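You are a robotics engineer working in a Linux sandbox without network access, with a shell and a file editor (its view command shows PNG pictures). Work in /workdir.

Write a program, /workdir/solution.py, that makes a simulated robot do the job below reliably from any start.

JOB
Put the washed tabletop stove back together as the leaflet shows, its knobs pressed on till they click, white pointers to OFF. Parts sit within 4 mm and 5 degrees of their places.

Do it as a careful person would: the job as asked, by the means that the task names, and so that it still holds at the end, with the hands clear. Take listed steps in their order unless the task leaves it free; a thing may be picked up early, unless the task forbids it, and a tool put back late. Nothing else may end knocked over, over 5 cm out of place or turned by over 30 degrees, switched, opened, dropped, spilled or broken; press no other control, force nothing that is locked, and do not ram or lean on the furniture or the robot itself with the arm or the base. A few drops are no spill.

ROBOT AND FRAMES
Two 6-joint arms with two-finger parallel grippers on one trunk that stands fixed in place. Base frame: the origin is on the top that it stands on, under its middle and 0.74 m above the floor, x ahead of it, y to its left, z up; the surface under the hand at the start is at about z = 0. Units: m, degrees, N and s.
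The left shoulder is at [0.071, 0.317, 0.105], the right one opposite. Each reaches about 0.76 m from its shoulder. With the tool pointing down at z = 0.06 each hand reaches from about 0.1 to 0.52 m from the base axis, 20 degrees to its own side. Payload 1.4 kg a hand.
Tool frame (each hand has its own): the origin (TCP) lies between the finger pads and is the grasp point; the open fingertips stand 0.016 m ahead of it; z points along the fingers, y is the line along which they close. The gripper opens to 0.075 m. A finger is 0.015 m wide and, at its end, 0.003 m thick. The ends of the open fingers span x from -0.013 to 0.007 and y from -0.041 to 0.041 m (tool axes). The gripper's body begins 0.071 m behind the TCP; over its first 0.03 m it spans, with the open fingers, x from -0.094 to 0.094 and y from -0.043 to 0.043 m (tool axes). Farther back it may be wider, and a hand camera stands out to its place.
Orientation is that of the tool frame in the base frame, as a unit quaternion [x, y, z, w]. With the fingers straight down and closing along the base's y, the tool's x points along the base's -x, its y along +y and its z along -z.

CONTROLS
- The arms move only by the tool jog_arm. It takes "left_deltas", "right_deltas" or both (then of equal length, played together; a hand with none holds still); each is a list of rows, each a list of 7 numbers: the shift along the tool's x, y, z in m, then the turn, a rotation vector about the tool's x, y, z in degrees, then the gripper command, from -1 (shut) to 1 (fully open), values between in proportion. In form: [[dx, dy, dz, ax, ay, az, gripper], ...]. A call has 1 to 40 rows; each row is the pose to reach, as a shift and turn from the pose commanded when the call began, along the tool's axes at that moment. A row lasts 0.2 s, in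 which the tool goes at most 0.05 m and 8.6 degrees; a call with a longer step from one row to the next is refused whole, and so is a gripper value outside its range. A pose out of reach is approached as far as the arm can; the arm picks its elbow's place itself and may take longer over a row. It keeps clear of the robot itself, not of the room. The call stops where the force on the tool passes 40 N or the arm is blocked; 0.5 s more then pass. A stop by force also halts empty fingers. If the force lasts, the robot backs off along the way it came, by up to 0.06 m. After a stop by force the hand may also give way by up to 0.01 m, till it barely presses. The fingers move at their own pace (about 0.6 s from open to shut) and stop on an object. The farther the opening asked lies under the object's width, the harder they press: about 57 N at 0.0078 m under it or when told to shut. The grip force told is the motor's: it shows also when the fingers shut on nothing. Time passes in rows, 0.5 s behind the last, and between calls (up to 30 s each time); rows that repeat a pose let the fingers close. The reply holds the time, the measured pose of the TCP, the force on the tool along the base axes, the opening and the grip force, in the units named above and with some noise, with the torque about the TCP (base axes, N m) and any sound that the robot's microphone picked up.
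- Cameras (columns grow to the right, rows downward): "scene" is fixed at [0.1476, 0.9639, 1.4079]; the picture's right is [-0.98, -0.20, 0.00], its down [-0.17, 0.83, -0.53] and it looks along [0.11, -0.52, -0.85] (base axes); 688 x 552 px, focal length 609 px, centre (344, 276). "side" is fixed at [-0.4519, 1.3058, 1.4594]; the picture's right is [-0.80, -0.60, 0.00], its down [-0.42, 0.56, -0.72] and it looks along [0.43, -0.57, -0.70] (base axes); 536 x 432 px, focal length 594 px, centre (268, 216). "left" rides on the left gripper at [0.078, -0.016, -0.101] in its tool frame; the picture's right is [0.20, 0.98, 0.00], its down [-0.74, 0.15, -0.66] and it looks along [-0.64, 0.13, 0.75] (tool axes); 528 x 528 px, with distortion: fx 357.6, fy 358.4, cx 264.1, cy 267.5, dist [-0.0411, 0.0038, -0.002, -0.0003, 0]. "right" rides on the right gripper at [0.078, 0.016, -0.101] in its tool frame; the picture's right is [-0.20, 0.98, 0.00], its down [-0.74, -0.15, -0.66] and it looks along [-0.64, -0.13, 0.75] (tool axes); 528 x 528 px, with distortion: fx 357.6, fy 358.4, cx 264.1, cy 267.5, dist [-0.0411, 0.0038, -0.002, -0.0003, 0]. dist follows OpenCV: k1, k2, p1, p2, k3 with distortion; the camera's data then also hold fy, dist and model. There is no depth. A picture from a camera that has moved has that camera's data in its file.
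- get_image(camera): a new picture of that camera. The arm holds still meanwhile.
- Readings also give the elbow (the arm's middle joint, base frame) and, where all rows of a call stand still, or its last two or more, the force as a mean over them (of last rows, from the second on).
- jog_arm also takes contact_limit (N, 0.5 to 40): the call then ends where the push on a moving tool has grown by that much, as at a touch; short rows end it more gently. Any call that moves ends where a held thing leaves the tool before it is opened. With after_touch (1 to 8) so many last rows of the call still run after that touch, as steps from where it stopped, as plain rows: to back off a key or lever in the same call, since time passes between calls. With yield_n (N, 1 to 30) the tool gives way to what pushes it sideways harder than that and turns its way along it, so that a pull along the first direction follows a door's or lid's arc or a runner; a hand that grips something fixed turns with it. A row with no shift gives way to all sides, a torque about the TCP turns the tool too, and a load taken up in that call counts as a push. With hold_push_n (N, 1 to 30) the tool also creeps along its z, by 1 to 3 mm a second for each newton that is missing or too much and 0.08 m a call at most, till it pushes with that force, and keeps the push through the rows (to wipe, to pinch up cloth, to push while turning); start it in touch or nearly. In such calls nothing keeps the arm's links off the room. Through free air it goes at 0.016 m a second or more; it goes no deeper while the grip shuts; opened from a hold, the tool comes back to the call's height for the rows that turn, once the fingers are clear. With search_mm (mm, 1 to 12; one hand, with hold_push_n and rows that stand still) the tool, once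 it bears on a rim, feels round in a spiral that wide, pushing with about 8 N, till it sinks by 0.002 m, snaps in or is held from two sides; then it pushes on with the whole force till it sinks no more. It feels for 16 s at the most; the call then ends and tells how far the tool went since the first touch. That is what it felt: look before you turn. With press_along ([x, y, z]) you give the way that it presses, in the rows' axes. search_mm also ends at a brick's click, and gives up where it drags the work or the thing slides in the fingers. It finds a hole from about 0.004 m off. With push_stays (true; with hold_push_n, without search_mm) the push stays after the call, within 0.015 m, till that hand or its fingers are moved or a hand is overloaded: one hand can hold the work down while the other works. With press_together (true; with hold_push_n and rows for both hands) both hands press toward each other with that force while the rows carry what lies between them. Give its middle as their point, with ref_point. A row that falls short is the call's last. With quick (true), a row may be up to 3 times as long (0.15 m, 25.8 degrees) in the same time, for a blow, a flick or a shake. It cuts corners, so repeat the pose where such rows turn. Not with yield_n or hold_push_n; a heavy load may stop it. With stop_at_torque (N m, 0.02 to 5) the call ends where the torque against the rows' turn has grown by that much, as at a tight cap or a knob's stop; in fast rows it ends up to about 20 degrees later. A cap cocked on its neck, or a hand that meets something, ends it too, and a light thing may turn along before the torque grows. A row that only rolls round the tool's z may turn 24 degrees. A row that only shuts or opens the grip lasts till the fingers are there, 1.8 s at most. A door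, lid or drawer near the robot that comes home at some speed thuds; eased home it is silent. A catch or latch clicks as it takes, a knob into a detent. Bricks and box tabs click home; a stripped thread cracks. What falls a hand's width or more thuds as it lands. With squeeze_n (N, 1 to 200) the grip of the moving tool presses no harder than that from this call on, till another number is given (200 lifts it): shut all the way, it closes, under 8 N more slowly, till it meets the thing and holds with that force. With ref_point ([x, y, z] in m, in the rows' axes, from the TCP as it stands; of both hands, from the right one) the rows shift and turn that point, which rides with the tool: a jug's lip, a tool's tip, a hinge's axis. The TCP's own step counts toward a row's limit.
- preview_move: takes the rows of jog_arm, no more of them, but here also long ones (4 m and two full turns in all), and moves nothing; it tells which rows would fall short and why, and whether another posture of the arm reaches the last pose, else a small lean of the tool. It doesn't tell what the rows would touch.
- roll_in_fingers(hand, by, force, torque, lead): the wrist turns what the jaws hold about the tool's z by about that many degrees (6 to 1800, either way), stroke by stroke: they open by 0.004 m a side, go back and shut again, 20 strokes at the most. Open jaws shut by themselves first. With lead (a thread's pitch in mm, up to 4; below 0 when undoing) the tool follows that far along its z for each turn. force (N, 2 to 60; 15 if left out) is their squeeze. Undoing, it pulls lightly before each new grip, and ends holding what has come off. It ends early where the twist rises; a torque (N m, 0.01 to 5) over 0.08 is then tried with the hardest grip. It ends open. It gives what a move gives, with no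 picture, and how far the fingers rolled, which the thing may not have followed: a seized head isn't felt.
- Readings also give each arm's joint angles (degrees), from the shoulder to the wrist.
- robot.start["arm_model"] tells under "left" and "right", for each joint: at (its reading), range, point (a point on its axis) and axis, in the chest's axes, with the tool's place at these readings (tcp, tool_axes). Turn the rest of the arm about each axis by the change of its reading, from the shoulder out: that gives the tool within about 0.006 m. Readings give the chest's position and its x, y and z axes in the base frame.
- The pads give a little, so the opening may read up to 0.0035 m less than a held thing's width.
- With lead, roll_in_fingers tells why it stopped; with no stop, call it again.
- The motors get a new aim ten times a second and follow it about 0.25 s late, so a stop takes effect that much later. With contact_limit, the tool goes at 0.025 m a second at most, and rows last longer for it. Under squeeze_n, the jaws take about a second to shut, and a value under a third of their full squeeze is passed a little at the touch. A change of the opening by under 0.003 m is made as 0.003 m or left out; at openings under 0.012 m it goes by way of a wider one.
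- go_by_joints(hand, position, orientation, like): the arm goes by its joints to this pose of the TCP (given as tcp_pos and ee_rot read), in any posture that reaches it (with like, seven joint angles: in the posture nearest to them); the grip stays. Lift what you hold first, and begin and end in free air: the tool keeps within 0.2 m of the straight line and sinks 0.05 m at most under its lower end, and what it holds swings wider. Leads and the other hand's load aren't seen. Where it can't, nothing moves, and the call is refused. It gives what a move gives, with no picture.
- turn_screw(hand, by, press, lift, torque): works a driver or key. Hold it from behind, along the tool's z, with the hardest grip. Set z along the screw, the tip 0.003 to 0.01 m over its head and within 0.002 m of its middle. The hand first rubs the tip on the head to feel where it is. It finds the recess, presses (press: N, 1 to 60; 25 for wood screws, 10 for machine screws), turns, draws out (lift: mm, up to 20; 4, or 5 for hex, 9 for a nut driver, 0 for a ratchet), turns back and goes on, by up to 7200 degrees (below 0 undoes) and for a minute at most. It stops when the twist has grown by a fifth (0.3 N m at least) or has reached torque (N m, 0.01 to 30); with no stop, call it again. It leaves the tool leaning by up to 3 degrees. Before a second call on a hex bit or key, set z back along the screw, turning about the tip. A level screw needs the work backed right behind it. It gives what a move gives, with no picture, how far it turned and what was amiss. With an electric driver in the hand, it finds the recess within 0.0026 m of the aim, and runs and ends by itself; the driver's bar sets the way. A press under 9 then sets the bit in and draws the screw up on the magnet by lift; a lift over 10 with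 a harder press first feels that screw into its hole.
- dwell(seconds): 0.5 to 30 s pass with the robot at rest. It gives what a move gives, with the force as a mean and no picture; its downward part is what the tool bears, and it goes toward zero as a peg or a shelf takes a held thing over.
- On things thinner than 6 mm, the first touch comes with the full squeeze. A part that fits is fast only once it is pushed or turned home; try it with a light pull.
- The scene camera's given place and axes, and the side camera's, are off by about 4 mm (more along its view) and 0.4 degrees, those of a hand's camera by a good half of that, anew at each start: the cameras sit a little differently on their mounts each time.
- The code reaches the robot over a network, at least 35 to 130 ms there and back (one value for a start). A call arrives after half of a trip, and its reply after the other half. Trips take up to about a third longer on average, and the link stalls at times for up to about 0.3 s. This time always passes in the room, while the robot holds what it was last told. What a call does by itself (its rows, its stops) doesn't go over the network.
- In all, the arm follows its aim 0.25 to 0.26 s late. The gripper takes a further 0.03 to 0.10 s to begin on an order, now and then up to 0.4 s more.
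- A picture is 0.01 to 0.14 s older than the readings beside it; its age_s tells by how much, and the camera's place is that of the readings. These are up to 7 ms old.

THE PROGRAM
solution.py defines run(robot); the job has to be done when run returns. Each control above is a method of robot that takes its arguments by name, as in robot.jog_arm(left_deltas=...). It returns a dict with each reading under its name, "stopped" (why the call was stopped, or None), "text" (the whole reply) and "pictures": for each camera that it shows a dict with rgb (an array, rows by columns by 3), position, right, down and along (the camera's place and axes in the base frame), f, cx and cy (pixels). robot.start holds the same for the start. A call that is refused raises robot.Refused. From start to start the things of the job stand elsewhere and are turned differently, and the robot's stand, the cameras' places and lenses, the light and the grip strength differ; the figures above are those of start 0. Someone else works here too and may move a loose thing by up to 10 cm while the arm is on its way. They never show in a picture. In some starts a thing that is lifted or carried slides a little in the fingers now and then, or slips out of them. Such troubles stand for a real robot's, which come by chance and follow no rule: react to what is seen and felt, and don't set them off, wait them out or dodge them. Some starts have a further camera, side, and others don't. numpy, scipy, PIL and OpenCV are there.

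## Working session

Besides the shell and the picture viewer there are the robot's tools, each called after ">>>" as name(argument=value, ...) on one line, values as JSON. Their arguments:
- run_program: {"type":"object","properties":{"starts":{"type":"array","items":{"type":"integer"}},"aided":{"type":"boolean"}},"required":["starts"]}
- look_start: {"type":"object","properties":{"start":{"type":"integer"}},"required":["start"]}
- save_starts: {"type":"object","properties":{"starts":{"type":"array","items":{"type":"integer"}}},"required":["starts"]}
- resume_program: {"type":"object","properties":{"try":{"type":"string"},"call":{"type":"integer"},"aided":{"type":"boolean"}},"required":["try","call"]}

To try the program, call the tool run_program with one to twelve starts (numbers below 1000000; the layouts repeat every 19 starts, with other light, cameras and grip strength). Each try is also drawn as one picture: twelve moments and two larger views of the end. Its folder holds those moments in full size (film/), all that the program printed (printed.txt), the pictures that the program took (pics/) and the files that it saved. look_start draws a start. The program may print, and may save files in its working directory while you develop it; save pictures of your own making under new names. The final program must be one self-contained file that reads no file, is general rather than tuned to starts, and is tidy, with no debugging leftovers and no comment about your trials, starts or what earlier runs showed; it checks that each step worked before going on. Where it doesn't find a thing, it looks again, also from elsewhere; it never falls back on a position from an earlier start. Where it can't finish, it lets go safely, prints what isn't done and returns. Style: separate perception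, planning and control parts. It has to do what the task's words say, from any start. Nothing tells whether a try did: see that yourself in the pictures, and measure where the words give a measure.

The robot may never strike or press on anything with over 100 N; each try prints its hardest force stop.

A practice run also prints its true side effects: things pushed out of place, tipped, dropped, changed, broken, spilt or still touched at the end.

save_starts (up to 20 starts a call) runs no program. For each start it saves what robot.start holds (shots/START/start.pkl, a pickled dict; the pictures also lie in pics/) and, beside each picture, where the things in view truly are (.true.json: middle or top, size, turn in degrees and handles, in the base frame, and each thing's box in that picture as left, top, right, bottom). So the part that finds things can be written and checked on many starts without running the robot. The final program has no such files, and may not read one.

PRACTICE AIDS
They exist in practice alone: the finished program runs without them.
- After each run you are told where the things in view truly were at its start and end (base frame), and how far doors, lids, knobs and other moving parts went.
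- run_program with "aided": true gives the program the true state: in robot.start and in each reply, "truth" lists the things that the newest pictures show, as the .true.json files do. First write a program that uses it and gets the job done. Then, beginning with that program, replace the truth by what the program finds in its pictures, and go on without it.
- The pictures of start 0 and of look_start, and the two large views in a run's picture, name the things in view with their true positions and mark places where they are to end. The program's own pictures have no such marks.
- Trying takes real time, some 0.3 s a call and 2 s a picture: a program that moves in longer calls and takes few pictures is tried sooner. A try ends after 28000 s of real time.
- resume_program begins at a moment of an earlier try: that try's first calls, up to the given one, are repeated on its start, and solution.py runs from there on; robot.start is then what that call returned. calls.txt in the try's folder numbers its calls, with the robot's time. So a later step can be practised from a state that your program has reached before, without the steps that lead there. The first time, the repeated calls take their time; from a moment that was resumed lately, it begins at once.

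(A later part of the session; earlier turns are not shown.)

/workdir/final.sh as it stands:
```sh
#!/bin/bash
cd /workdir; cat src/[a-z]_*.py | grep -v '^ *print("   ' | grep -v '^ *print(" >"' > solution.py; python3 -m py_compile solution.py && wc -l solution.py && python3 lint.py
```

```bash
cd /workdir; sed -n 1,134p src/c_vision.py; sed -n 170,414p src/c_vision.py
```

```text
# ======================================================================
# Perception
# ======================================================================
def camera_pose(picture):
    u, _, vt = np.linalg.svd(np.array([picture["right"], picture["down"], picture["along"]]).T)
    return pose(u @ vt, picture["position"])


class Lens:
    """A camera's projection, and the pixels that the hand which carries it leaves free."""

    def __init__(self, picture, mount=None, opening=FULL_OPENING):
        self.size = np.array(picture["rgb"].shape[1::-1])
        self.focal = np.array([picture["f"], picture.get("fy", picture["f"])], float)
        self.centre = np.array([picture["cx"], picture["cy"]], float)
        self.bend = np.array(picture.get("dist", np.zeros(5)), float)
        free = np.ones(self.size[::-1], np.uint8)
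        if mount is not None:
            housing = [[x, y, -0.062] for x in (-0.1, 0.008) for y in (-0.12, 0.12)]
            for corners in (finger_points(opening, 1), finger_points(opening, -1), housing):
                pixels = self.pixels(apply(inv(mount), corners)).astype(np.int32)
                cv2.fillConvexPoly(free, cv2.convexHull(pixels), 0)
            free = cv2.erode(free, cv2.getStructuringElement(cv2.MORPH_ELLIPSE, (11, 11)))
        self.room = cv2.distanceTransform(np.pad(free, 1), cv2.DIST_L2, 3)[1:-1, 1:-1]
        self.room[[0, -1], :] = self.room[:, [0, -1]] = 0

    def pixels(self, local):
        flat = np.clip(local[..., :2] / np.maximum(local[..., 2:], 1e-3), -2, 2)
        x, y = flat[..., 0], flat[..., 1]
        r = x * x + y * y
        k1, k2, p1, p2, k3 = self.bend
        gain = 1 + r * (k1 + r * (k2 + r * k3))
        return np.stack([x * gain + 2 * p1 * x * y + p2 * (r + 2 * x * x),
                         y * gain + p1 * (r + 2 * y * y) + 2 * p2 * x * y], -1) * self.focal + self.centre

    def lookup(self, table, pixels):
        index = np.clip(np.nan_to_num(pixels) + 0.5, 0, self.size - 1).astype(int)
        return table[index[..., 1], index[..., 0]]

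    def shows(self, local, margin=3):
        return (self.lookup(self.room, self.pixels(local)) > margin) & (local[..., 2] > 0.03)


class View:
    """A picture with the pose it was taken from."""

    def __init__(self, picture, lens, frame):
        self.rgb = np.ascontiguousarray(picture["rgb"]).astype(np.float32)
        self.lens, self.frame = lens, frame
        self.hues = self.directions = None

    @property
    def eye(self):
        return self.frame[:3, 3]

    def local(self, points):
        return (points - self.eye) @ self.frame[:3, :3]

    def project(self, points):
        return self.lens.pixels(self.local(points))

    def shows(self, points, margin=3):
        return self.lens.shows(self.local(points), margin)

    def sample(self, image, pixels):
        pixels = pixels.astype(np.float32)
        return cv2.remap(image, pixels[..., 0], pixels[..., 1], cv2.INTER_LINEAR,
                         borderMode=cv2.BORDER_REPLICATE)

    def slopes(self, points, normals):
        """How many pixels along its normal a point's image moves per metre that it shifts."""
        local = self.local(points)
        sideways = normals * self.lens.focal
        depthwise = -(sideways * local[:, :2]).sum(1) / local[:, 2]
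        return np.c_[sideways, depthwise] / local[:, 2:] @ self.frame[:3, :3].T

    def normals(self, points, tangents):
        along = unit(self.project(points + 1e-4 * tangents) - self.project(points))
        return np.c_[along[:, 1], -along[:, 0]]


def unhidden(eye, points, bodies):
    """Which points none of the bodies (shape, pose) covers, as seen from eye."""
    clear = np.ones(len(points), bool)
    rays = points - eye
    for shape, frame in bodies:
        near = norm(np.cross(unit(rays), frame[:3, 3] - eye)) < shape.reach
        if near.any():
            first = shape.hit(apply(inv(frame), eye), rays[near] @ frame[:3, :3])
            clear[near] &= first > 1 - 0.0015 / norm(rays[near])
    return clear


def visible_edges(view, shape, frame, step, others=(), outline_only=False):
    """World points and image normals of those edges of a shape which the view can show.

    With outline_only, just the edges against the background, their normals pointing outwards.
    """
    eye = apply(inv(frame), view.eye)
    points, tangents = shape.edges(eye, step)
    keep = view.shows(apply(frame, points))
    points, tangents = points[keep], tangents[keep]
    rays = points - eye
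    aside = unit(np.cross(rays, tangents)) * 0.0004
    depth = shape.hit(eye, np.vstack([rays, rays + aside, rays - aside])).reshape(3, -1)
    slack = 1 - 0.0013 / norm(rays)
    keep = (depth[0] > slack) & (np.maximum(depth[1], depth[2]) > slack)
    if outline_only:
        keep &= np.isinf(depth[1]) != np.isinf(depth[2])
        tangents = tangents * np.where(np.isinf(depth[1]), -1, 1)[:, None]
    points, tangents = apply(frame, points[keep]), tangents[keep] @ frame[:3, :3].T
    keep = unhidden(view.eye, points, others)
    return points[keep], view.normals(points[keep], tangents[keep])


def profiles(view, points, normals, reach, image=None):
    """Colours, or the values of another image, along each point's normal in half-pixel steps."""
    steps = np.arange(-reach, reach + 0.1, 0.5)
    pixels = view.project(points)[:, None] + normals[:, None] * steps[:, None]
    return view.sample(view.rgb if image is None else image, pixels), steps


def best_peak(response, steps, width):
    """Offset and height of each row's best local maximum, favouring those near the middle."""
    inner = response[:, 1:-1]
    peaks = inner * (inner >= response[:, 2:]) * (inner > response[:, :-2])
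    index = (np.sqrt(np.maximum(peaks, 0)) * np.exp(-0.25 * (steps[1:-1] / width) ** 2)).argmax(1)
    rows = np.arange(len(index))
    a, b, c = (response[rows, index + k] for k in range(3))
    return steps[index + 1] + 0.25 * np.clip((a - c) / (a - 2 * b + c - 1e-6), -1, 1), peaks[rows, index]


# ----------------------------------------------------------------------
# The stove
# ----------------------------------------------------------------------
@functools.lru_cache(None)
def word_template(word, cell):
    fine = cell / MM / 8
    half = np.array([int((0.015 if word == "OFF" else 0.012) / cell), int(0.007 / cell)])
    image = np.zeros((2 * half[::-1] + 1) * 8, np.uint8)
    for stroke in WORDS[word][1]:
        line = np.round((np.array(stroke) / fine + (2 * half + 1) * 4 - 0.5) * 16).astype(np.int32)
        cv2.polylines(image, [line], False, 255, round(1.65 / fine), cv2.LINE_8, 4)
    image = cv2.resize(image.astype(np.float32), None, fx=0.125, fy=0.125, interpolation=cv2.INTER_AREA)
    return cv2.GaussianBlur(-image, (0, 0), 0.0005 / cell)


def word_likeness(view, stove, word, place, cells, cell):
    """Correlation with a word for shifts of up to so many cells, rows to -x and columns to -y."""
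    template = word_template(word, cell)
    rows, columns = (np.arange(-n - cells, n + cells + 1) for n in np.array(template.shape) // 2)
    y, x = np.meshgrid(place[1] - columns * cell, place[0] - rows * cell)
    pixels = view.project(apply(stove, np.stack([x, y, 0 * x], -1)))
    patch = view.sample(view.rgb, pixels).mean(2)
    grain = np.random.default_rng(0).normal(0, 2, patch.shape).astype(np.float32)
    likeness = cv2.matchTemplate(patch + grain, template, cv2.TM_CCOEFF_NORMED)
    middle = pixels[template.shape[0] // 2:, template.shape[1] // 2:][:len(likeness), :len(likeness)]
    return likeness * (view.lens.lookup(view.lens.room, middle) > 8)


def match_words(view, stove, width, others):
    """Two measurement rows for each word that is found near its expected place."""
    places = apply(stove, [place for _, place in LETTERING])
    cell = 0.001 if width > 3 else 0.0005
    cells = int(np.ceil(0.0022 * width / cell))
    found = [np.zeros((0, 8))]
    usable = unhidden(view.eye, places, others) & view.shows(places, 0)
    for (word, place), point, use in zip(LETTERING, places, usable):
        if not use:
            continue
        likeness = word_likeness(view, stove, word, place, cells, cell)
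        i, j = np.unravel_index(likeness.argmax(), likeness.shape)
        if likeness[i, j] < 0.68 or min(i, j) == 0 or max(i, j) == 2 * cells:
            continue
        a, b, c = np.array([likeness[i - 1:i + 2, j], likeness[i, j - 1:j + 2]]).T
        away = (np.array([i, j]) + 0.5 * (a - c) / (a - 2 * b + c - 1e-9) - cells) * cell
        offset = view.project(point - stove[:3, :2] @ away) - view.project(point)
        twice = np.array([point, point])
        found.append(np.c_[twice, view.slopes(twice, np.eye(2)), offset, [12, 12]])
    return np.vstack(found)


def match_plate_rim(view, stove, width, others):
    """Measurement rows for the line where the white plate meets the green casing."""
    corners = np.array([[1, 1, 0], [-1, 1, 0], [-1, -1, 0], [1, -1, 0], [1, 1, 0]])
    corners = corners * [PLATE_DEPTH / 2, PLATE_WIDTH / 2, 0]
    share = np.linspace(0.03, 0.97, 45)[:, None]
    points = apply(stove, np.vstack([a + share * (b - a) for a, b in zip(corners, corners[1:])]))
    tangents = np.repeat(unit(np.diff(corners, axis=0)), len(share), 0) @ stove[:3, :3].T
    keep = view.shows(points, 6) & unhidden(view.eye, points, others)
    if not keep.any():
        return np.zeros((0, 8))
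    points, outwards = points[keep], -view.normals(points[keep], tangents[keep])
    colours, steps = profiles(view, points, outwards, np.ceil(2 * width) + 5)
    inside, outside = np.log(colours[:, 2:-14] + 3), np.log(colours[:, 10:-6] + 3)
    greener = (outside - inside) @ [-1, 1, 0]
    drop = (colours[:, 6:-10] - colours[:, 10:-6])[..., 0]
    plausible = (np.ptp(inside, axis=2) < 0.45) * np.clip(0.5 + 4 * greener, 0, 1)
    rough, heights = best_peak(drop * plausible, steps[8:-8], 2 * width)
    near = abs(steps[8:-8] - rough[:, None]) < 1.6
    offsets, _ = best_peak(np.where(near, drop, 0), steps[8:-8], 100)
    return np.c_[points, view.slopes(points, outwards), offsets, heights > 15]


def search_stove(view, stove, reach):
    """The stove's pose shifted to where most of its words match."""
    cells, votes = int(reach / 0.001), 0
    for word, place in LETTERING:
        likeness = np.clip(word_likeness(view, stove, word, place, cells, 0.001) - 0.5, 0, 1)
        votes = votes + cv2.GaussianBlur(cv2.dilate(likeness, np.ones((13, 13))), (0, 0), 3)
    i, j = np.unravel_index(votes.argmax(), votes.shape)
    return stove @ shift((cells - i) * 0.001, (cells - j) * 0.001)


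def legible_words(view, stove, others):
    places = apply(stove, [place for _, place in LETTERING])
    rays = places - view.eye
    clear = view.shows(places, 20) & unhidden(view.eye, places, others)
    return clear & (-rays[:, 2] / norm(rays) ** 2 > 1.2)


def sight_stove(view, stove, doubt, others=()):
    """The stove's pose as a view shows it, the information on it, and the count of words seen.

    doubt is how far, in metres, the camera may be from where it is believed to be. The count
    is zero if too many of the words that should be legible weren't found.
    """
    def measure(frame, width):
        carry = frame @ inv(stove)
        covers = [(shape, carry @ place) for shape, place in others] + fittings(frame)
        found = [match_words(view, frame, width, covers)]
        counts.append(len(found[0]) // 2)
        if width < 9:
            found.append(match_plate_rim(view, frame, width, covers))
        for shape, place in fittings(frame) if width < 2.5 else ():
            if view.shows(place[:3, 3], 0):
                edges = visible_edges(view, shape, place, 0.003, covers)
                found.append(match_edges(view, *edges, width) * ([1] * 7 + [0.4]))
        return np.vstack(found)

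    counts, results = [], []
    if doubt > 0.004:
        start = search_stove(view, stove, 3 * doubt)
        searches = [(start, (8, 7, 4, 2, 1.2, 1)), (start, (18, 12, 12, 7, 4, 2, 1.2, 1))]
        searches += [(start @ pose(rot_z(turn * DEG)), (10, 10, 7, 4, 2, 1.2, 1)) for turn in (-5, 5)]
    else:
        searches = [(stove, (4, 2, 1.2, 1))]
    for start, widths in searches:
        frame, information = adjust(measure, stove, view.frame, [doubt] * 3 + [4 * doubt] * 3, widths, start)
        missing = legible_words(view, frame, others).sum() - counts[-1]
        results.append((frame, information, counts[-1] if missing <= counts[-1] // 4 else 0))
        if missing <= 0 and counts[-1] >= 5:
            break
    return max(results, key=lambda result: result[2])


def guess_stove(view, arms):
    """Rough pose of the stove in a wide view: a pale rectangle in a green frame. arms are points that hide some."""
    cell, best = 0.003, (-np.inf, None)
    x, y = np.meshgrid(np.arange(-0.1, 0.75, cell), np.arange(-0.7, 0.7, cell), indexing="ij")
    points, rays = np.stack([x, y, 0 * x + PLATE_HEIGHT], -1), arms - view.eye
    red, green, blue = np.moveaxis(np.log(view.sample(view.rgb, view.project(points)) + 8), 2, 0)
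    pale = (green + blue) / 2 - 5 * np.clip(green - np.maximum(red, blue - 0.1), 0, 0.25)
    shown = np.ones_like(pale)
    for hidden in view.eye + rays * (PLATE_HEIGHT - view.eye[2]) / rays[:, 2:]:
        shown[norm(points - hidden) < 0.06] = 0
    u, v = np.meshgrid(np.arange(-60, 61) * cell, np.arange(-95, 96) * cell, indexing="ij")
    for yaw in np.arange(-24, 25, 2) * DEG:
        depth, across = u * np.cos(yaw) + v * np.sin(yaw), v * np.cos(yaw) - u * np.sin(yaw)
        beyond = np.maximum(abs(depth) - PLATE_DEPTH / 2, abs(across) - PLATE_WIDTH / 2)
        bands = (-0.03 < beyond) & (beyond < 0), (0 < beyond) & (beyond < 0.018)
        totals, shares = (np.array([cv2.filter2D(image, -1, (band / band.sum()).astype(np.float32)) for band in bands])
                          for image in (pale * shown, shown + 0.001))
        score = np.subtract(*totals / shares) * np.sqrt(shares.min(0))
        index = np.unravel_index(score.argmax(), score.shape)
        if score[index] > best[0]:
            best = score[index], pose(rot_z(yaw), points[index])
    return best[1]


def misreading(views):
    """How far the stove lies to the left of where it is believed, if one burner's words were taken for the next one's.

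    Then the views lack the words at one of its ends. The views' poses are taken from the stove.
    """
    shown = np.sum([legible_words(view, np.eye(4), []).reshape(3, -1).sum(1) > 1 for view in views], 0) > 1
    return BURNER_PITCH * (int(shown[2]) - int(shown[0]))


def fingertip(view, expected):
    """The pixel of a fingertip's end if it stands out against a bright ground, else NaN."""
    u, v = np.round(expected).astype(int) - 24
    patch = view.rgb[v:v + 48, u:u + 48].mean(2)
    low, high = np.percentile(patch, 3), np.percentile(patch, 70)
    darkness = np.clip((high - patch) / max(high - low, 1), 0, 1)
    _, labels = cv2.connectedComponents((darkness > 0.55).astype(np.uint8))
    finger = (labels == np.bincount(labels[-1], minlength=2)[1:].argmax() + 1) & (labels > 0)
    top = (finger.sum(1) >= 2).argmax()
    if high < 1.8 * low + 10 or not 4 <= top < 40 or finger[top + 4].sum() > 16:
        return np.full(2, np.nan)
    column = np.nonzero(finger[top:top + 4])[1].mean()
    cut = darkness[top - 3:top + 4, max(0, round(column) - 1):round(column) + 2].mean(1)
    return np.array([u + column, v + top + 3.5 - (cut / max(cut[-1], 0.1)).clip(0, 1).sum()])


class Calibration:
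    """Both arms' errors and the stove's pose, fitted to all sightings of stove and fingertips."""
    WORKING_POSES = pose(tool_rotation(0, np.array([0, 0.4])), [[0.25, 0, -0.03], [0.45, 0, 0]])

    def __init__(self, mounts, stove):
        self.arms = {name: ArmModel(SIDE[name], mount) for name, mount in mounts.items()}
        self.stove = self.guess = stove
        self.sightings = {name: [] for name in mounts}
        self.tips = {name: [] for name in mounts}
        self.lenses = {}

    def add_fingertips(self, name, view):
        """Note where a view has the ends of the fully open fingers."""
        self.lenses[name] = view.lens
        expected = view.lens.pixels(apply(inv(self.arms[name].nominal_mount), FINGERTIPS))
        found = np.array([fingertip(view, pixel) for pixel in expected])
        self.tips[name] += [(k, pixel) for k, pixel in enumerate(found) if np.isfinite(pixel).all()]

    def tip_misfit(self, name, mount):
        gaps = []
        for k, point in enumerate(FINGERTIPS):
            pixels = np.array([pixel for finger, pixel in self.tips[name] if finger == k]).reshape(-1, 2)
            agree = (norm(pixels[:, None] - pixels) < 1).sum(1)
            if agree.max(initial=0) >= 2:
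                gap = self.lenses[name].pixels(apply(inv(mount), point)) - pixels[agree.argmax()]
                gaps += list(gap / 0.8)
        return gaps

    def add(self, name, q, read_camera, stove_in_camera, information):
        play = np.diag([0.0003 ** 2] * 3 + [(0.09 * DEG) ** 2] * 3)
        scatter = np.linalg.inv(information + np.diag([1e2] * 3 + [10] * 3)) + play
        weight = np.linalg.cholesky(np.linalg.inv(scatter)).T
        self.sightings[name].append((q, read_camera, stove_in_camera, weight))
        self.solve()

    def misfit(self, name, errors, move):
        """Weighted residuals of one arm: six for each sighting, then its prior knowledge."""
        side = SIDE[name]
        model = ArmModel(side, self.arms[name].nominal_mount, errors)
        working = shift(*arm_base(side)) @ self.WORKING_POSES
        tip_error = model.tool(inverse(side, working))[:, :3, 3] - working[:, :3, 3] + 0.004 * UP
        prior = np.r_[(errors - ArmModel.USUAL) / ArmModel.SPREAD, tip_error.ravel() / 0.007,
                      self.tip_misfit(name, model.mount)]
        if not self.sightings[name]:
            return np.zeros((0, 6)), prior
        q, read_camera, seen, weight = map(np.array, zip(*self.sightings[name]))
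        gap = to_vector(inv(model.camera(q, read_camera)) @ self.moved(move) @ inv(seen))
        return (weight @ gap[..., None])[..., 0], prior

    def moved(self, move):
        return self.guess @ pose(rot_z(move[2]), (move[0], move[1], 0))

    def solve(self):
        count = len(ArmModel.USUAL)
        state = np.concatenate([model.errors for model in self.arms.values()]
                               + [to_vector(inv(self.guess) @ self.stove)[[0, 1, 5]]])
        for _ in range(3):
            normal = np.diag([0.0] * 2 * count + [1 / 0.03 ** 2] * 2 + [1 / 0.15 ** 2])
            gradient = normal @ state
            for k, name in enumerate(self.arms):
                own = np.r_[k * count + np.arange(count), -3, -2, -1]
                trials = state[own] + 1e-6 * np.eye(len(own) + 1, len(own), -1)
                results = [self.misfit(name, trial[:-3], trial[-3:]) for trial in trials]
                trust = 1 / np.sqrt(1 + (results[0][0] ** 2).sum(1, keepdims=True) / 25)
                residuals = np.array([np.r_[(gaps * trust).ravel(), prior] for gaps, prior in results])
                slopes = (residuals[1:] - residuals[0]) / 1e-6
                normal[np.ix_(own, own)] += slopes @ slopes.T
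                gradient[own] += slopes @ residuals[0]
            state = state - np.linalg.solve(normal, gradient)
        self.stove = self.moved(state[-3:])
        for k, (name, model) in enumerate(self.arms.items()):
            self.arms[name] = ArmModel(model.side, model.nominal_mount, state[k * count:][:count])
```

```bash
cd /workdir; ./final.sh; grep -n "print(" solution.py; grep -n "open(\|pickle\|truth" solution.py; cp solution.py final_037.py
```

```text
2953 solution.py
1913:        print("Setback:", setback)
2815:        print("Not put on: %s." % ", ".join(missing) if missing else "The stove is back together.")
2933:            print("Setback:", setback)
```

>>> run_program(starts=[618,619,620,621,622,623,624,625,626,627,628,630])

```text
start 618: the program ran to its end; ended at 1673 s after 727 calls; force stops 0; side effects: none; picture: runs/037_start618/film.png
truly, at the start (base frame, m): green tabletop stove middle [0.313, 0.097, 0.04], turned -89.0 degrees; drip bowl middle [0.523, -0.266, 0.017], turned -1.0 degrees; large flame ring middle [0.499, 0.516, 0.019], turned 17.0 degrees; large flame cover middle [0.352, -0.278, 0.017], turned -90.0 degrees; pot support middle [0.34, 0.6, 0.033], turned -90.0 degrees; drip bowl middle [0.533, -0.445, 0.017], turned 58.0 degrees; small flame ring middle [0.58, 0.499, 0.015], turned -130.0 degrees; small flame cover middle [0.292, -0.328, 0.017], turned -90.0 degrees; pot support middle [0.34, 0.44, 0.033], turned -90.0 degrees; drip bowl middle [0.351, -0.473, 0.017], turned -139.0 degrees; medium flame ring middle [0.464, 0.389, 0.019], turned -116.0 degrees; medium flame cover middle [0.262, -0.258, 0.017], turned -90.0 degrees; pot support middle [0.512, 0.664, 0.033], turned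 177.0 degrees; wind guard middle [0.396, -0.194, 0.048], turned 0.0 degrees; red stove knob middle [0.167, 0.51, 0.013], turned 64.0 degrees; red stove knob middle [0.136, 0.454, 0.013], turned -68.0 degrees
truly, at the end (base frame, m): green tabletop stove middle [0.313, 0.097, 0.04], turned -89.0 degrees; drip bowl middle [0.326, -0.048, 0.062], turned 57.0 degrees; large flame ring middle [0.322, 0.242, 0.076], turned -16.0 degrees; large flame cover middle [0.322, 0.242, 0.085], turned -48.0 degrees; pot support middle [0.323, 0.096, 0.078], turned -179.0 degrees; drip bowl middle [0.323, 0.097, 0.062], turned 120.0 degrees; small flame ring middle [0.323, 0.097, 0.076], turned 168.0 degrees; small flame cover middle [0.323, 0.097, 0.085], turned -28.0 degrees; pot support middle [0.326, -0.049, 0.078], turned -179.0 degrees; drip bowl middle [0.32, 0.243, 0.062], turned -7.0 degrees; medium flame ring middle [0.327, -0.047, 0.076], turned -7.0 degrees; medium flame cover middle [0.326, -0.048, 0.085], turned -30.0 degrees; pot support middle [0.321, 0.241, 0.078], turned 91.0 degrees; wind guard middle [0.4, 0.1, 0.093], turned 91.0 degrees; red stove knob middle [0.225, 0.24, 0.071], turned -89.0 degrees; red stove knob middle [0.228, 0.095, 0.071], turned -89.0 degrees
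Setback: the right arm was held up: stopped in row 10 (right hand): the held thing left the tool; the commanded pose is now the measured one
Setback: the left arm was held up: stopped in row 6 (left hand): the held thing left the tool; the commanded pose is now the measured one
Setback: the medium flame cover isn't under the hand
The stove is back together.

start 619: the program ran to its end; ended at 1552 s after 671 calls; force stops 0; side effects: none; picture: runs/037_start619/film.png
truly, at the start (base frame, m): green tabletop stove middle [0.323, 0.098, 0.04], turned -88.0 degrees; drip bowl middle [0.551, -0.293, 0.017], turned 137.0 degrees; large flame ring middle [0.465, 0.475, 0.019], turned -90.0 degrees; large flame cover middle [0.382, -0.296, 0.017], turned -86.0 degrees; pot support middle [0.34, 0.6, 0.033], turned -90.0 degrees; drip bowl middle [0.523, -0.484, 0.017], turned -114.0 degrees; small flame ring middle [0.553, 0.419, 0.019], turned -87.0 degrees; small flame cover middle [0.358, -0.381, 0.017], turned -2.0 degrees; pot support middle [0.34, 0.44, 0.033], turned -90.0 degrees; drip bowl middle [0.292, -0.506, 0.016], turned -106.0 degrees; medium flame ring middle [0.465, 0.398, 0.019], turned -90.0 degrees; medium flame cover middle [0.257, -0.33, 0.017], turned 72.0 degrees; pot support middle [0.49, 0.6, 0.033], turned -90.0 degrees; wind guard middle [0.38, -0.179, 0.048], turned 2.0 degrees; red stove knob middle [0.208, 0.632, 0.023], turned -35.0 degrees; red stove knob middle [0.204, 0.512, 0.023], turned 58.0 degrees
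truly, at the end (base frame, m): green tabletop stove middle [0.323, 0.098, 0.04], turned -88.0 degrees; drip bowl middle [0.338, -0.046, 0.062], turned -165.0 degrees; large flame ring middle [0.328, 0.242, 0.076], turned -91.0 degrees; large flame cover middle [0.328, 0.243, 0.085], turned 16.0 degrees; pot support middle [0.339, -0.047, 0.078], turned -178.0 degrees; drip bowl middle [0.329, 0.244, 0.062], turned -46.0 degrees; small flame ring middle [0.334, 0.097, 0.076], turned -136.0 degrees; small flame cover middle [0.333, 0.098, 0.085], turned 69.0 degrees; pot support middle [0.334, 0.098, 0.078], turned -178.0 degrees; drip bowl middle [0.334, 0.099, 0.062], turned 13.0 degrees; medium flame ring middle [0.339, -0.048, 0.076], turned -166.0 degrees; medium flame cover middle [0.338, -0.048, 0.085], turned 125.0 degrees; pot support middle [0.329, 0.243, 0.078], turned -178.0 degrees; wind guard middle [0.41, 0.102, 0.093], turned 92.0 degrees; red stove knob middle [0.232, 0.239, 0.071], turned -89.0 degrees; red stove knob middle [0.238, 0.094, 0.071], turned -88.0 degrees
The stove is back together.

start 620: the program ran to its end; ended at 1708 s after 713 calls; force stops 0; side effects: none; picture: runs/037_start620/film.png
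truly, at the start (base frame, m): green tabletop stove middle [0.259, 0.042, 0.04], turned -92.0 degrees; drip bowl middle [0.52, -0.344, 0.017], turned -2.0 degrees; large flame ring middle [0.409, 0.395, 0.019], turned -2.0 degrees; large flame cover middle [0.296, -0.284, 0.017], turned 0.0 degrees; pot support middle [0.319, 0.538, 0.033], turned -73.0 degrees; drip bowl middle [0.406, -0.552, 0.017], turned 15.0 degrees; small flame ring middle [0.531, 0.404, 0.015], turned 109.0 degrees; small flame cover middle [0.235, -0.365, 0.017], turned -90.0 degrees; pot support middle [0.291, 0.384, 0.033], turned -92.0 degrees; drip bowl middle [0.19, -0.527, 0.017], turned -118.0 degrees; medium flame ring middle [0.464, 0.317, 0.019], turned -165.0 degrees; medium flame cover middle [0.205, -0.295, 0.017], turned -90.0 degrees; pot support middle [0.496, 0.572, 0.033], turned -151.0 degrees; wind guard middle [0.34, -0.231, 0.048], turned 0.0 degrees; red stove knob middle [0.165, 0.498, 0.023], turned -108.0 degrees; red stove knob middle [0.163, 0.417, 0.023], turned 168.0 degrees
truly, at the end (base frame, m): green tabletop stove middle [0.259, 0.042, 0.04], turned -92.0 degrees; drip bowl middle [0.265, -0.102, 0.062], turned 51.0 degrees; large flame ring middle [0.276, 0.187, 0.076], turned -36.0 degrees; large flame cover middle [0.276, 0.187, 0.085], turned -23.0 degrees; pot support middle [0.27, 0.041, 0.078], turned 178.0 degrees; drip bowl middle [0.271, 0.042, 0.062], turned 68.0 degrees; small flame ring middle [0.27, 0.042, 0.076], turned -32.0 degrees; small flame cover middle [0.27, 0.041, 0.085], turned 8.0 degrees; pot support middle [0.265, -0.104, 0.078], turned 178.0 degrees; drip bowl middle [0.277, 0.186, 0.062], turned 29.0 degrees; medium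 flame ring middle [0.265, -0.103, 0.076], turned -170.0 degrees; medium flame cover middle [0.264, -0.103, 0.085], turned 20.0 degrees; pot support middle [0.278, 0.186, 0.078], turned 88.0 degrees; wind guard middle [0.346, 0.04, 0.093], turned 88.0 degrees; red stove knob middle [0.169, -0.1, 0.071], turned -92.0 degrees; red stove knob middle [0.174, 0.045, 0.071], turned -92.0 degrees
Setback: the right arm was held up: stopped in row 9 (right hand): the held thing left the tool; the commanded pose is now the measured one
Setback: the left arm was held up: stopped in row 9 (left hand): the held thing left the tool; the commanded pose is now the measured one
Setback: the guard's first end missed its clip
Setback: the fingers missed the knob
The stove is back together.

start 621: the program ran to its end; ended at 1720 s after 705 calls; force stops 0; side effects: none; picture: runs/037_start621/film.png
truly, at the start (base frame, m): green tabletop stove middle [0.336, 0.139, 0.04], turned -91.0 degrees; drip bowl middle [0.499, -0.23, 0.017], turned -164.0 degrees; large flame ring middle [0.467, 0.536, 0.019], turned -91.0 degrees; large flame cover middle [0.338, -0.224, 0.017], turned -91.0 degrees; pot support middle [0.346, 0.694, 0.033], turned -97.0 degrees; drip bowl middle [0.523, -0.43, 0.017], turned -80.0 degrees; small flame ring middle [0.581, 0.563, 0.016], turned -115.0 degrees; small flame cover middle [0.194, -0.369, 0.017], turned -86.0 degrees; pot support middle [0.358, 0.516, 0.033], turned 98.0 degrees; drip bowl middle [0.311, -0.428, 0.017], turned -131.0 degrees; medium flame ring middle [0.523, 0.411, 0.016], turned 73.0 degrees; medium flame cover middle [0.317, -0.302, 0.017], turned -147.0 degrees; pot support middle [0.493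, 0.661, 0.033], turned -91.0 degrees; wind guard middle [0.384, -0.14, 0.048], turned -1.0 degrees; red stove knob middle [0.144, 0.474, 0.013], turned -110.0 degrees; red stove knob middle [0.16, 0.583, 0.013], turned 89.0 degrees
truly, at the end (base frame, m): green tabletop stove middle [0.336, 0.139, 0.04], turned -91.0 degrees; drip bowl middle [0.344, -0.005, 0.062], turned -129.0 degrees; large flame ring middle [0.348, 0.284, 0.076], turned -64.0 degrees; large flame cover middle [0.347, 0.285, 0.085], turned -100.0 degrees; pot support middle [0.346, 0.138, 0.078], turned 179.0 degrees; drip bowl middle [0.348, 0.284, 0.062], turned 90.0 degrees; small flame ring middle [0.346, 0.139, 0.076], turned 126.0 degrees; small flame cover middle [0.346, 0.139, 0.085], turned 22.0 degrees; pot support middle [0.344, -0.007, 0.078], turned -1.0 degrees; drip bowl middle [0.346, 0.138, 0.062], turned -62.0 degrees; medium flame ring middle [0.345, -0.006, 0.076], turned 154.0 degrees; medium flame cover middle [0.344, -0.006, 0.085], turned -107.0 degrees; pot support middle [0.35, 0.282, 0.078], turned 179.0 degrees; wind guard middle [0.422, 0.139, 0.093], turned 89.0 degrees; red stove knob middle [0.251, 0.14, 0.071], turned -91.0 degrees; red stove knob middle [0.249, -0.005, 0.071], turned -91.0 degrees
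Setback: the small flame ring isn't under the hand
The stove is back together.

start 622: the program ran to its end; ended at 1998 s after 834 calls; force stops 0; side effects: none; picture: runs/037_start622/film.png
truly, at the start (base frame, m): green tabletop stove middle [0.263, -0.001, 0.04], turned -89.0 degrees; drip bowl middle [0.414, -0.386, 0.017], turned -89.0 degrees; large flame ring middle [0.415, 0.375, 0.019], turned -90.0 degrees; large flame cover middle [0.299, -0.373, 0.017], turned -89.0 degrees; pot support middle [0.29, 0.5, 0.033], turned -90.0 degrees; drip bowl middle [0.361, -0.601, 0.017], turned 70.0 degrees; small flame ring middle [0.508, 0.262, 0.019], turned 117.0 degrees; small flame cover middle [0.24, -0.424, 0.017], turned -89.0 degrees; pot support middle [0.29, 0.34, 0.033], turned -90.0 degrees; drip bowl middle [0.196, -0.557, 0.017], turned 174.0 degrees; medium flame ring middle [0.388, 0.45, 0.019], turned 96.0 degrees; medium flame cover middle [0.208, -0.354, 0.017], turned -89.0 degrees; pot support middle [0.51, 0.528, 0.032], turned -156.0 degrees; wind guard middle [0.343, -0.288, 0.048], turned 1.0 degrees; red stove knob middle [0.129, 0.351, 0.019], turned -165.0 degrees; red stove knob middle [0.086, 0.477, 0.013], turned -167.0 degrees
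truly, at the end (base frame, m): green tabletop stove middle [0.263, -0.001, 0.04], turned -89.0 degrees; drip bowl middle [0.278, -0.145, 0.062], turned -41.0 degrees; large flame ring middle [0.271, 0.145, 0.076], turned -137.0 degrees; large flame cover middle [0.27, 0.145, 0.085], turned -89.0 degrees; pot support middle [0.278, -0.145, 0.078], turned -179.0 degrees; drip bowl middle [0.274, 0.0, 0.062], turned 174.0 degrees; small flame ring middle [0.273, -0.001, 0.076], turned 9.0 degrees; small flame cover middle [0.273, 0.0, 0.085], turned 3.0 degrees; pot support middle [0.273, 0.0, 0.078], turned -179.0 degrees; drip bowl middle [0.272, 0.145, 0.062], turned -88.0 degrees; medium flame ring middle [0.278, -0.146, 0.076], turned 15.0 degrees; medium flame cover middle [0.277, -0.145, 0.085], turned 35.0 degrees; pot support middle [0.271, 0.145, 0.078], turned -179.0 degrees; wind guard middle [0.351, 0.002, 0.093], turned 91.0 degrees; red stove knob middle [0.182, -0.148, 0.071], turned -88.0 degrees; red stove knob middle [0.178, -0.003, 0.071], turned -88.0 degrees
Setback: the right arm was held up: stopped in row 7 (right hand): the held thing left the tool; the commanded pose is now the measured one
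Setback: the right arm was held up: stopped in row 6 (right hand): the held thing left the tool; the commanded pose is now the measured one
Setback: the right arm was held up: stopped in row 8 (right hand): the held thing left the tool; the commanded pose is now the measured one
Setback: a move is out of the left arm's reach
Setback: the wind guard can't be made out in the hand
Setback: the wind guard can't be made out in the hand
Setback: the wind guard can't be made out in the hand
Setback: the wind guard can't be made out in the hand
Setback: the guard's second end missed its clip
Setback: the fingers didn't get down to the knob
Setback: the knob doesn't rest as it should
The stove is back together.

start 623: the program ran to its end; ended at 1938 s after 811 calls; force stops 0; side effects: none; picture: runs/037_start623/film.png
truly, at the start (base frame, m): green tabletop stove middle [0.313, 0.063, 0.04], turned -91.0 degrees; drip bowl middle [0.513, -0.355, 0.017], turned 72.0 degrees; large flame ring middle [0.565, 0.317, 0.016], turned -177.0 degrees; large flame cover middle [0.4, -0.352, 0.017], turned 93.0 degrees; pot support middle [0.34, 0.55, 0.033], turned -90.0 degrees; drip bowl middle [0.503, -0.571, 0.016], turned 72.0 degrees; small flame ring middle [0.535, 0.39, 0.019], turned -90.0 degrees; small flame cover middle [0.292, -0.424, 0.017], turned 60.0 degrees; pot support middle [0.34, 0.39, 0.033], turned -90.0 degrees; drip bowl middle [0.33, -0.55, 0.017], turned -123.0 degrees; medium flame ring middle [0.461, 0.395, 0.019], turned 72.0 degrees; medium flame cover middle [0.262, -0.304, 0.017], turned -92.0 degrees; pot support middle [0.534, 0.61, 0.031], turned -68.0 degrees; wind guard middle [0.399, -0.244, 0.048], turned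 -2.0 degrees; red stove knob middle [0.154, 0.473, 0.013], turned 58.0 degrees; red stove knob middle [0.231, 0.605, 0.023], turned 173.0 degrees
truly, at the end (base frame, m): green tabletop stove middle [0.313, 0.063, 0.04], turned -91.0 degrees; drip bowl middle [0.321, -0.081, 0.062], turned 133.0 degrees; large flame ring middle [0.325, 0.207, 0.076], turned -37.0 degrees; large flame cover middle [0.325, 0.207, 0.085], turned -77.0 degrees; pot support middle [0.321, -0.082, 0.078], turned 179.0 degrees; drip bowl middle [0.326, 0.209, 0.062], turned -168.0 degrees; small flame ring middle [0.323, 0.063, 0.076], turned 128.0 degrees; small flame cover middle [0.322, 0.063, 0.085], turned 139.0 degrees; pot support middle [0.325, 0.062, 0.078], turned -91.0 degrees; drip bowl middle [0.324, 0.062, 0.062], turned 13.0 degrees; medium flame ring middle [0.322, -0.083, 0.076], turned 8.0 degrees; medium flame cover middle [0.322, -0.084, 0.085], turned 134.0 degrees; pot support middle [0.325, 0.208, 0.078], turned 179.0 degrees; wind guard middle [0.399, 0.063, 0.093], turned 89.0 degrees; red stove knob middle [0.228, 0.064, 0.071], turned -92.0 degrees; red stove knob middle [0.226, -0.081, 0.071], turned -91.0 degrees
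Setback: the right arm was held up: stopped in row 11 (right hand): the held thing left the tool; the commanded pose is now the measured one
Setback: the medium flame cover doesn't rest as it should
Setback: the left arm was held up: stopped in row 6 (left hand): the held thing left the tool; the commanded pose is now the measured one
The stove is back together.

start 624: the program ran to its end; ended at 1631 s after 680 calls; force stops 0; side effects: none; picture: runs/037_start624/film.png
truly, at the start (base frame, m): green tabletop stove middle [0.335, 0.045, 0.04], turned -91.0 degrees; drip bowl middle [0.501, -0.332, 0.017], turned -166.0 degrees; large flame ring middle [0.465, 0.425, 0.019], turned -90.0 degrees; large flame cover middle [0.349, -0.332, 0.017], turned -88.0 degrees; pot support middle [0.334, 0.583, 0.033], turned -64.0 degrees; drip bowl middle [0.534, -0.54, 0.017], turned -4.0 degrees; small flame ring middle [0.548, 0.431, 0.019], turned -54.0 degrees; small flame cover middle [0.291, -0.383, 0.017], turned -88.0 degrees; pot support middle [0.34, 0.39, 0.033], turned -90.0 degrees; drip bowl middle [0.226, -0.537, 0.017], turned -32.0 degrees; medium flame ring middle [0.519, 0.312, 0.019], turned -127.0 degrees; medium flame cover middle [0.259, -0.314, 0.017], turned -88.0 degrees; pot support middle [0.523, 0.59, 0.033], turned -126.0 degrees; wind guard middle [0.392, -0.246, 0.048], turned 2.0 degrees; red stove knob middle [0.202, 0.542, 0.023], turned -42.0 degrees; red stove knob middle [0.151, 0.416, 0.013], turned 178.0 degrees
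truly, at the end (base frame, m): green tabletop stove middle [0.335, 0.045, 0.04], turned -91.0 degrees; drip bowl middle [0.345, 0.045, 0.062], turned -134.0 degrees; large flame ring middle [0.348, 0.191, 0.076], turned -129.0 degrees; large flame cover middle [0.348, 0.191, 0.085], turned 19.0 degrees; pot support middle [0.346, 0.045, 0.078], turned 179.0 degrees; drip bowl middle [0.342, -0.099, 0.062], turned 134.0 degrees; small flame ring middle [0.345, 0.045, 0.076], turned -107.0 degrees; small flame cover middle [0.345, 0.045, 0.085], turned -17.0 degrees; pot support middle [0.342, -0.101, 0.078], turned 179.0 degrees; drip bowl middle [0.348, 0.191, 0.062], turned 153.0 degrees; medium flame ring middle [0.343, -0.1, 0.076], turned -139.0 degrees; medium flame cover middle [0.342, -0.1, 0.085], turned 0.0 degrees; pot support middle [0.348, 0.189, 0.078], turned 179.0 degrees; wind guard middle [0.423, 0.044, 0.093], turned 89.0 degrees; red stove knob middle [0.25, 0.047, 0.071], turned -92.0 degrees; red stove knob middle [0.253, 0.192, 0.071], turned -91.0 degrees
The stove is back together.

start 625: the program ran to its end; ended at 1628 s after 645 calls; force stops 0; side effects: none; picture: runs/037_start625/film.png
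truly, at the start (base frame, m): green tabletop stove middle [0.263, 0.051, 0.04], turned -87.0 degrees; drip bowl middle [0.427, -0.365, 0.017], turned 45.0 degrees; large flame ring middle [0.499, 0.459, 0.019], turned -50.0 degrees; large flame cover middle [0.333, -0.516, 0.017], turned 48.0 degrees; pot support middle [0.292, 0.558, 0.033], turned -86.0 degrees; drip bowl middle [0.497, -0.529, 0.017], turned 107.0 degrees; small flame ring middle [0.516, 0.341, 0.019], turned 100.0 degrees; small flame cover middle [0.239, -0.381, 0.017], turned -89.0 degrees; pot support middle [0.303, 0.399, 0.033], turned -86.0 degrees; drip bowl middle [0.184, -0.499, 0.017], turned -33.0 degrees; medium flame ring middle [0.405, 0.451, 0.019], turned -4.0 degrees; medium flame cover middle [0.207, -0.312, 0.017], turned -89.0 degrees; pot support middle [0.507, 0.612, 0.031], turned -174.0 degrees; wind guard middle [0.341, -0.245, 0.048], turned 1.0 degrees; red stove knob middle [0.159, 0.602, 0.023], turned -6.0 degrees; red stove knob middle [0.104, 0.486, 0.013], turned -89.0 degrees
truly, at the end (base frame, m): green tabletop stove middle [0.263, 0.051, 0.04], turned -87.0 degrees; drip bowl middle [0.28, -0.093, 0.062], turned 111.0 degrees; large flame ring middle [0.267, 0.195, 0.076], turned -90.0 degrees; large flame cover middle [0.267, 0.196, 0.085], turned 158.0 degrees; pot support middle [0.274, 0.051, 0.078], turned -177.0 degrees; drip bowl middle [0.274, 0.052, 0.062], turned -125.0 degrees; small flame ring middle [0.274, 0.052, 0.076], turned -138.0 degrees; small flame cover middle [0.274, 0.052, 0.085], turned 16.0 degrees; pot support middle [0.281, -0.095, 0.078], turned -177.0 degrees; drip bowl middle [0.268, 0.197, 0.062], turned -158.0 degrees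; medium flame ring middle [0.281, -0.094, 0.076], turned -84.0 degrees; medium flame cover middle [0.281, -0.094, 0.085], turned 18.0 degrees; pot support middle [0.268, 0.195, 0.078], turned 92.0 degrees; wind guard middle [0.351, 0.056, 0.093], turned 93.0 degrees; red stove knob middle [0.185, -0.098, 0.071], turned -89.0 degrees; red stove knob middle [0.171, 0.191, 0.071], turned -89.0 degrees
Setback: the knob isn't under the hand
The stove is back together.

start 626: the program ran to its end; ended at 1568 s after 645 calls; force stops 0; side effects: none; picture: runs/037_start626/film.png
truly, at the start (base frame, m): green tabletop stove middle [0.327, 0.0, 0.04], turned -88.0 degrees; drip bowl middle [0.485, -0.381, 0.017], turned -141.0 degrees; large flame ring middle [0.465, 0.375, 0.019], turned -90.0 degrees; large flame cover middle [0.268, -0.393, 0.017], turned 55.0 degrees; pot support middle [0.34, 0.5, 0.033], turned -90.0 degrees; drip bowl middle [0.496, -0.568, 0.017], turned -161.0 degrees; small flame ring middle [0.558, 0.306, 0.019], turned -104.0 degrees; small flame cover middle [0.34, -0.594, 0.017], turned 74.0 degrees; pot support middle [0.349, 0.352, 0.033], turned 175.0 degrees; drip bowl middle [0.206, -0.6, 0.017], turned -31.0 degrees; medium flame ring middle [0.465, 0.298, 0.019], turned -90.0 degrees; medium flame cover middle [0.342, -0.487, 0.017], turned 67.0 degrees; pot support middle [0.551, 0.525, 0.033], turned 152.0 degrees; wind guard middle [0.34, -0.29, 0.048], turned 4.0 degrees; red stove knob middle [0.175, 0.537, 0.018], turned -150.0 degrees; red stove knob middle [0.178, 0.437, 0.019], turned 105.0 degrees
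truly, at the end (base frame, m): green tabletop stove middle [0.327, 0.0, 0.04], turned -88.0 degrees; drip bowl middle [0.343, -0.143, 0.062], turned -83.0 degrees; large flame ring middle [0.332, 0.145, 0.076], turned -126.0 degrees; large flame cover middle [0.331, 0.145, 0.085], turned 118.0 degrees; pot support middle [0.343, -0.144, 0.078], turned -178.0 degrees; drip bowl middle [0.337, 0.001, 0.062], turned -134.0 degrees; small flame ring middle [0.338, 0.001, 0.076], turned -151.0 degrees; small flame cover middle [0.337, 0.001, 0.085], turned 175.0 degrees; pot support middle [0.338, 0.0, 0.078], turned 92.0 degrees; drip bowl middle [0.332, 0.146, 0.062], turned 77.0 degrees; medium flame cover middle [0.343, -0.145, 0.085], turned 128.0 degrees; pot support middle [0.332, 0.145, 0.078], turned 93.0 degrees; wind guard middle [0.415, 0.005, 0.093], turned 92.0 degrees; red stove knob middle [0.248, -0.148, 0.071], turned -87.0 degrees; red stove knob middle [0.236, 0.142, 0.071], turned -90.0 degrees; red stove knob middle [0.242, -0.003, 0.071], turned -89.0 degrees
Setback: the fingers missed the knob
The stove is back together.

start 627: the program ran to its end; ended at 1693 s after 727 calls; force stops 0; side effects: none; picture: runs/037_start627/film.png
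truly, at the start (base frame, m): green tabletop stove middle [0.32, 0.1, 0.04], turned -90.0 degrees; drip bowl middle [0.554, -0.3, 0.017], turned -91.0 degrees; large flame ring middle [0.47, 0.488, 0.019], turned -89.0 degrees; large flame cover middle [0.341, -0.281, 0.017], turned -92.0 degrees; pot support middle [0.342, 0.61, 0.033], turned -89.0 degrees; drip bowl middle [0.439, -0.482, 0.017], turned 80.0 degrees; small flame ring middle [0.559, 0.394, 0.019], turned 81.0 degrees; small flame cover middle [0.316, -0.391, 0.017], turned 162.0 degrees; pot support middle [0.346, 0.45, 0.033], turned -89.0 degrees; drip bowl middle [0.203, -0.478, 0.017], turned 87.0 degrees; medium flame ring middle [0.488, 0.378, 0.019], turned 156.0 degrees; medium flame cover middle [0.257, -0.288, 0.017], turned 9.0 degrees; pot support middle [0.536, 0.667, 0.031], turned -87.0 degrees; wind guard middle [0.388, -0.198, 0.048], turned -2.0 degrees; red stove knob middle [0.22, 0.461, 0.023], turned 124.0 degrees; red stove knob middle [0.147, 0.467, 0.013], turned -36.0 degrees
truly, at the end (base frame, m): green tabletop stove middle [0.32, 0.1, 0.04], turned -90.0 degrees; drip bowl middle [0.332, -0.046, 0.062], turned 3.0 degrees; large flame ring middle [0.331, 0.245, 0.076], turned -122.0 degrees; large flame cover middle [0.33, 0.245, 0.085], turned 29.0 degrees; pot support middle [0.333, -0.047, 0.078], turned 180.0 degrees; drip bowl middle [0.33, 0.101, 0.062], turned 110.0 degrees; small flame ring middle [0.331, 0.1, 0.076], turned 40.0 degrees; small flame cover middle [0.33, 0.1, 0.085], turned -127.0 degrees; pot support middle [0.331, 0.1, 0.078], turned -90.0 degrees; drip bowl middle [0.331, 0.245, 0.062], turned -109.0 degrees; medium flame ring middle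 [0.331, -0.045, 0.076], turned 122.0 degrees; medium flame cover middle [0.33, -0.045, 0.085], turned 52.0 degrees; pot support middle [0.331, 0.244, 0.078], turned -180.0 degrees; wind guard middle [0.406, 0.101, 0.093], turned 90.0 degrees; red stove knob middle [0.235, -0.045, 0.071], turned -89.0 degrees; red stove knob middle [0.235, 0.1, 0.071], turned -91.0 degrees
Setback: the pot support isn't under the hand
The stove is back together.

start 628: the program ran to its end; ended at 1551 s after 633 calls; force stops 0; side effects: none; picture: runs/037_start628/film.png
truly, at the start (base frame, m): green tabletop stove middle [0.31, 0.001, 0.04], turned -87.0 degrees; drip bowl middle [0.475, -0.402, 0.017], turned 78.0 degrees; large flame ring middle [0.455, 0.331, 0.019], turned 151.0 degrees; large flame cover middle [0.352, -0.371, 0.017], turned -90.0 degrees; pot support middle [0.34, 0.5, 0.033], turned -90.0 degrees; drip bowl middle [0.525, -0.611, 0.016], turned -103.0 degrees; small flame ring middle [0.557, 0.372, 0.019], turned 108.0 degrees; small flame cover middle [0.319, -0.468, 0.017], turned 0.0 degrees; pot support middle [0.337, 0.357, 0.033], turned 84.0 degrees; drip bowl middle [0.23, -0.583, 0.017], turned -100.0 degrees; medium flame ring middle [0.549, 0.255, 0.017], turned 38.0 degrees; medium flame cover middle [0.262, -0.352, 0.017], turned -90.0 degrees; pot support middle [0.522, 0.54, 0.033], turned -65.0 degrees; wind guard middle [0.396, -0.287, 0.048], turned 0.0 degrees; red stove knob middle [0.155, 0.402, 0.013], turned -71.0 degrees; red stove knob middle [0.178, 0.467, 0.019], turned 9.0 degrees
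truly, at the end (base frame, m): green tabletop stove middle [0.31, 0.001, 0.04], turned -87.0 degrees; drip bowl middle [0.321, 0.003, 0.062], turned 112.0 degrees; large flame ring middle [0.315, 0.146, 0.076], turned 118.0 degrees; large flame cover middle [0.316, 0.147, 0.085], turned -10.0 degrees; pot support middle [0.327, -0.143, 0.078], turned -177.0 degrees; drip bowl middle [0.327, -0.142, 0.062], turned -12.0 degrees; small flame ring middle [0.322, 0.002, 0.076], turned 49.0 degrees; small flame cover middle [0.321, 0.002, 0.085], turned 91.0 degrees; pot support middle [0.321, 0.001, 0.078], turned 2.0 degrees; drip bowl middle [0.314, 0.148, 0.062], turned 110.0 degrees; medium flame ring middle [0.328, -0.143, 0.076], turned -77.0 degrees; medium flame cover middle [0.327, -0.143, 0.085], turned 25.0 degrees; pot support middle [0.315, 0.146, 0.078], turned -177.0 degrees; wind guard middle [0.396, 0.006, 0.093], turned 93.0 degrees; red stove knob middle [0.219, 0.142, 0.071], turned -89.0 degrees; red stove knob middle [0.225, -0.003, 0.071], turned -87.0 degrees
Setback: the large flame cover isn't under the hand
The stove is back together.

start 630: the program ran to its end; ended at 1903 s after 808 calls; force stops 0; side effects: none; picture: runs/037_start630/film.png
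truly, at the start (base frame, m): green tabletop stove middle [0.33, -0.195, 0.04], turned -86.0 degrees; drip bowl middle [0.569, -0.682, 0.017], turned 169.0 degrees; large flame ring middle [0.558, 0.059, 0.016], turned 12.0 degrees; large flame cover middle [0.358, -0.773, 0.017], turned 152.0 degrees; pot support middle [0.369, 0.323, 0.033], turned -178.0 degrees; drip bowl middle [0.481, -0.815, 0.015], turned -169.0 degrees; small flame ring middle [0.45, 0.157, 0.019], turned -179.0 degrees; small flame cover middle [0.362, -0.651, 0.017], turned -83.0 degrees; pot support middle [0.34, 0.14, 0.033], turned -90.0 degrees; drip bowl middle [0.214, -0.763, 0.017], turned -64.0 degrees; medium flame ring middle [0.465, 0.098, 0.019], turned -90.0 degrees; medium flame cover middle [0.256, -0.545, 0.017], turned -91.0 degrees; pot support middle [0.515, 0.279, 0.033], turned 86.0 degrees; wind guard middle [0.393, -0.484, 0.048], turned -1.0 degrees; red stove knob middle [0.221, 0.25, 0.023], turned -19.0 degrees; red stove knob middle [0.142, 0.166, 0.013], turned -14.0 degrees
truly, at the end (base frame, m): green tabletop stove middle [0.33, -0.195, 0.04], turned -86.0 degrees; drip bowl middle [0.342, -0.195, 0.062], turned -137.0 degrees; large flame ring middle [0.331, -0.051, 0.076], turned 3.0 degrees; large flame cover middle [0.331, -0.05, 0.085], turned -105.0 degrees; pot support middle [0.331, -0.049, 0.078], turned -176.0 degrees; drip bowl middle [0.351, -0.34, 0.062], turned -88.0 degrees; small flame ring middle [0.341, -0.195, 0.076], turned 115.0 degrees; small flame cover middle [0.341, -0.195, 0.085], turned -10.0 degrees; pot support middle [0.352, -0.34, 0.078], turned -176.0 degrees; drip bowl middle [0.33, -0.05, 0.062], turned 26.0 degrees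; medium flame ring middle [0.35, -0.339, 0.076], turned -176.0 degrees; medium flame cover middle [0.35, -0.34, 0.085], turned -46.0 degrees; pot support middle [0.342, -0.195, 0.078], turned 94.0 degrees; wind guard middle [0.416, -0.188, 0.093], turned 94.0 degrees; red stove knob middle [0.255, -0.346, 0.071], turned -85.0 degrees; red stove knob middle [0.245, -0.201, 0.071], turned -85.0 degrees
The stove is back together.
```

```bash
cd /workdir; ls runs/037_start618 runs/037_start618/film; python3 -c "
import cv2;print(cv2.imread('runs/037_start618/film.png').shape)"; for d in runs/037*; do ls $d/pics | grep png | tail -4 | tr '\n' ' '; echo; done
```

```text
runs/037_start618:
calls.txt
film
film.png
pics
printed.txt
solution.py

runs/037_start618/film:
00_0s.png
01_55s.png
02_94s.png
03_174s.png
04_252s.png
05_399s.png
06_553s.png
07_801s.png
08_947s.png
09_1174s.png
10_1372s.png
11_1673s.png
(1000, 1280, 3)
780_left.png 783_right.png 785_right.png 788_left.png 
723_left.png 726_right.png 729_right.png 732_left.png 
767_left.png 769_left.png 771_left.png 773_left.png 
758_left.png 760_left.png 762_left.png 764_left.png 
892_left.png 894_left.png 896_left.png 898_left.png 
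866_left.png 868_left.png 870_left.png 872_left.png 
735_left.png 737_left.png 739_left.png 741_left.png 
697_right.png 699_right.png 702_left.png 704_left.png 
694_left.png 698_right.png 700_right.png 703_left.png 
781_left.png 783_left.png 785_left.png 787_left.png 
686_right.png 688_right.png 691_left.png 693_left.png 
864_left.png 867_right.png 869_right.png 871_right.png 
```

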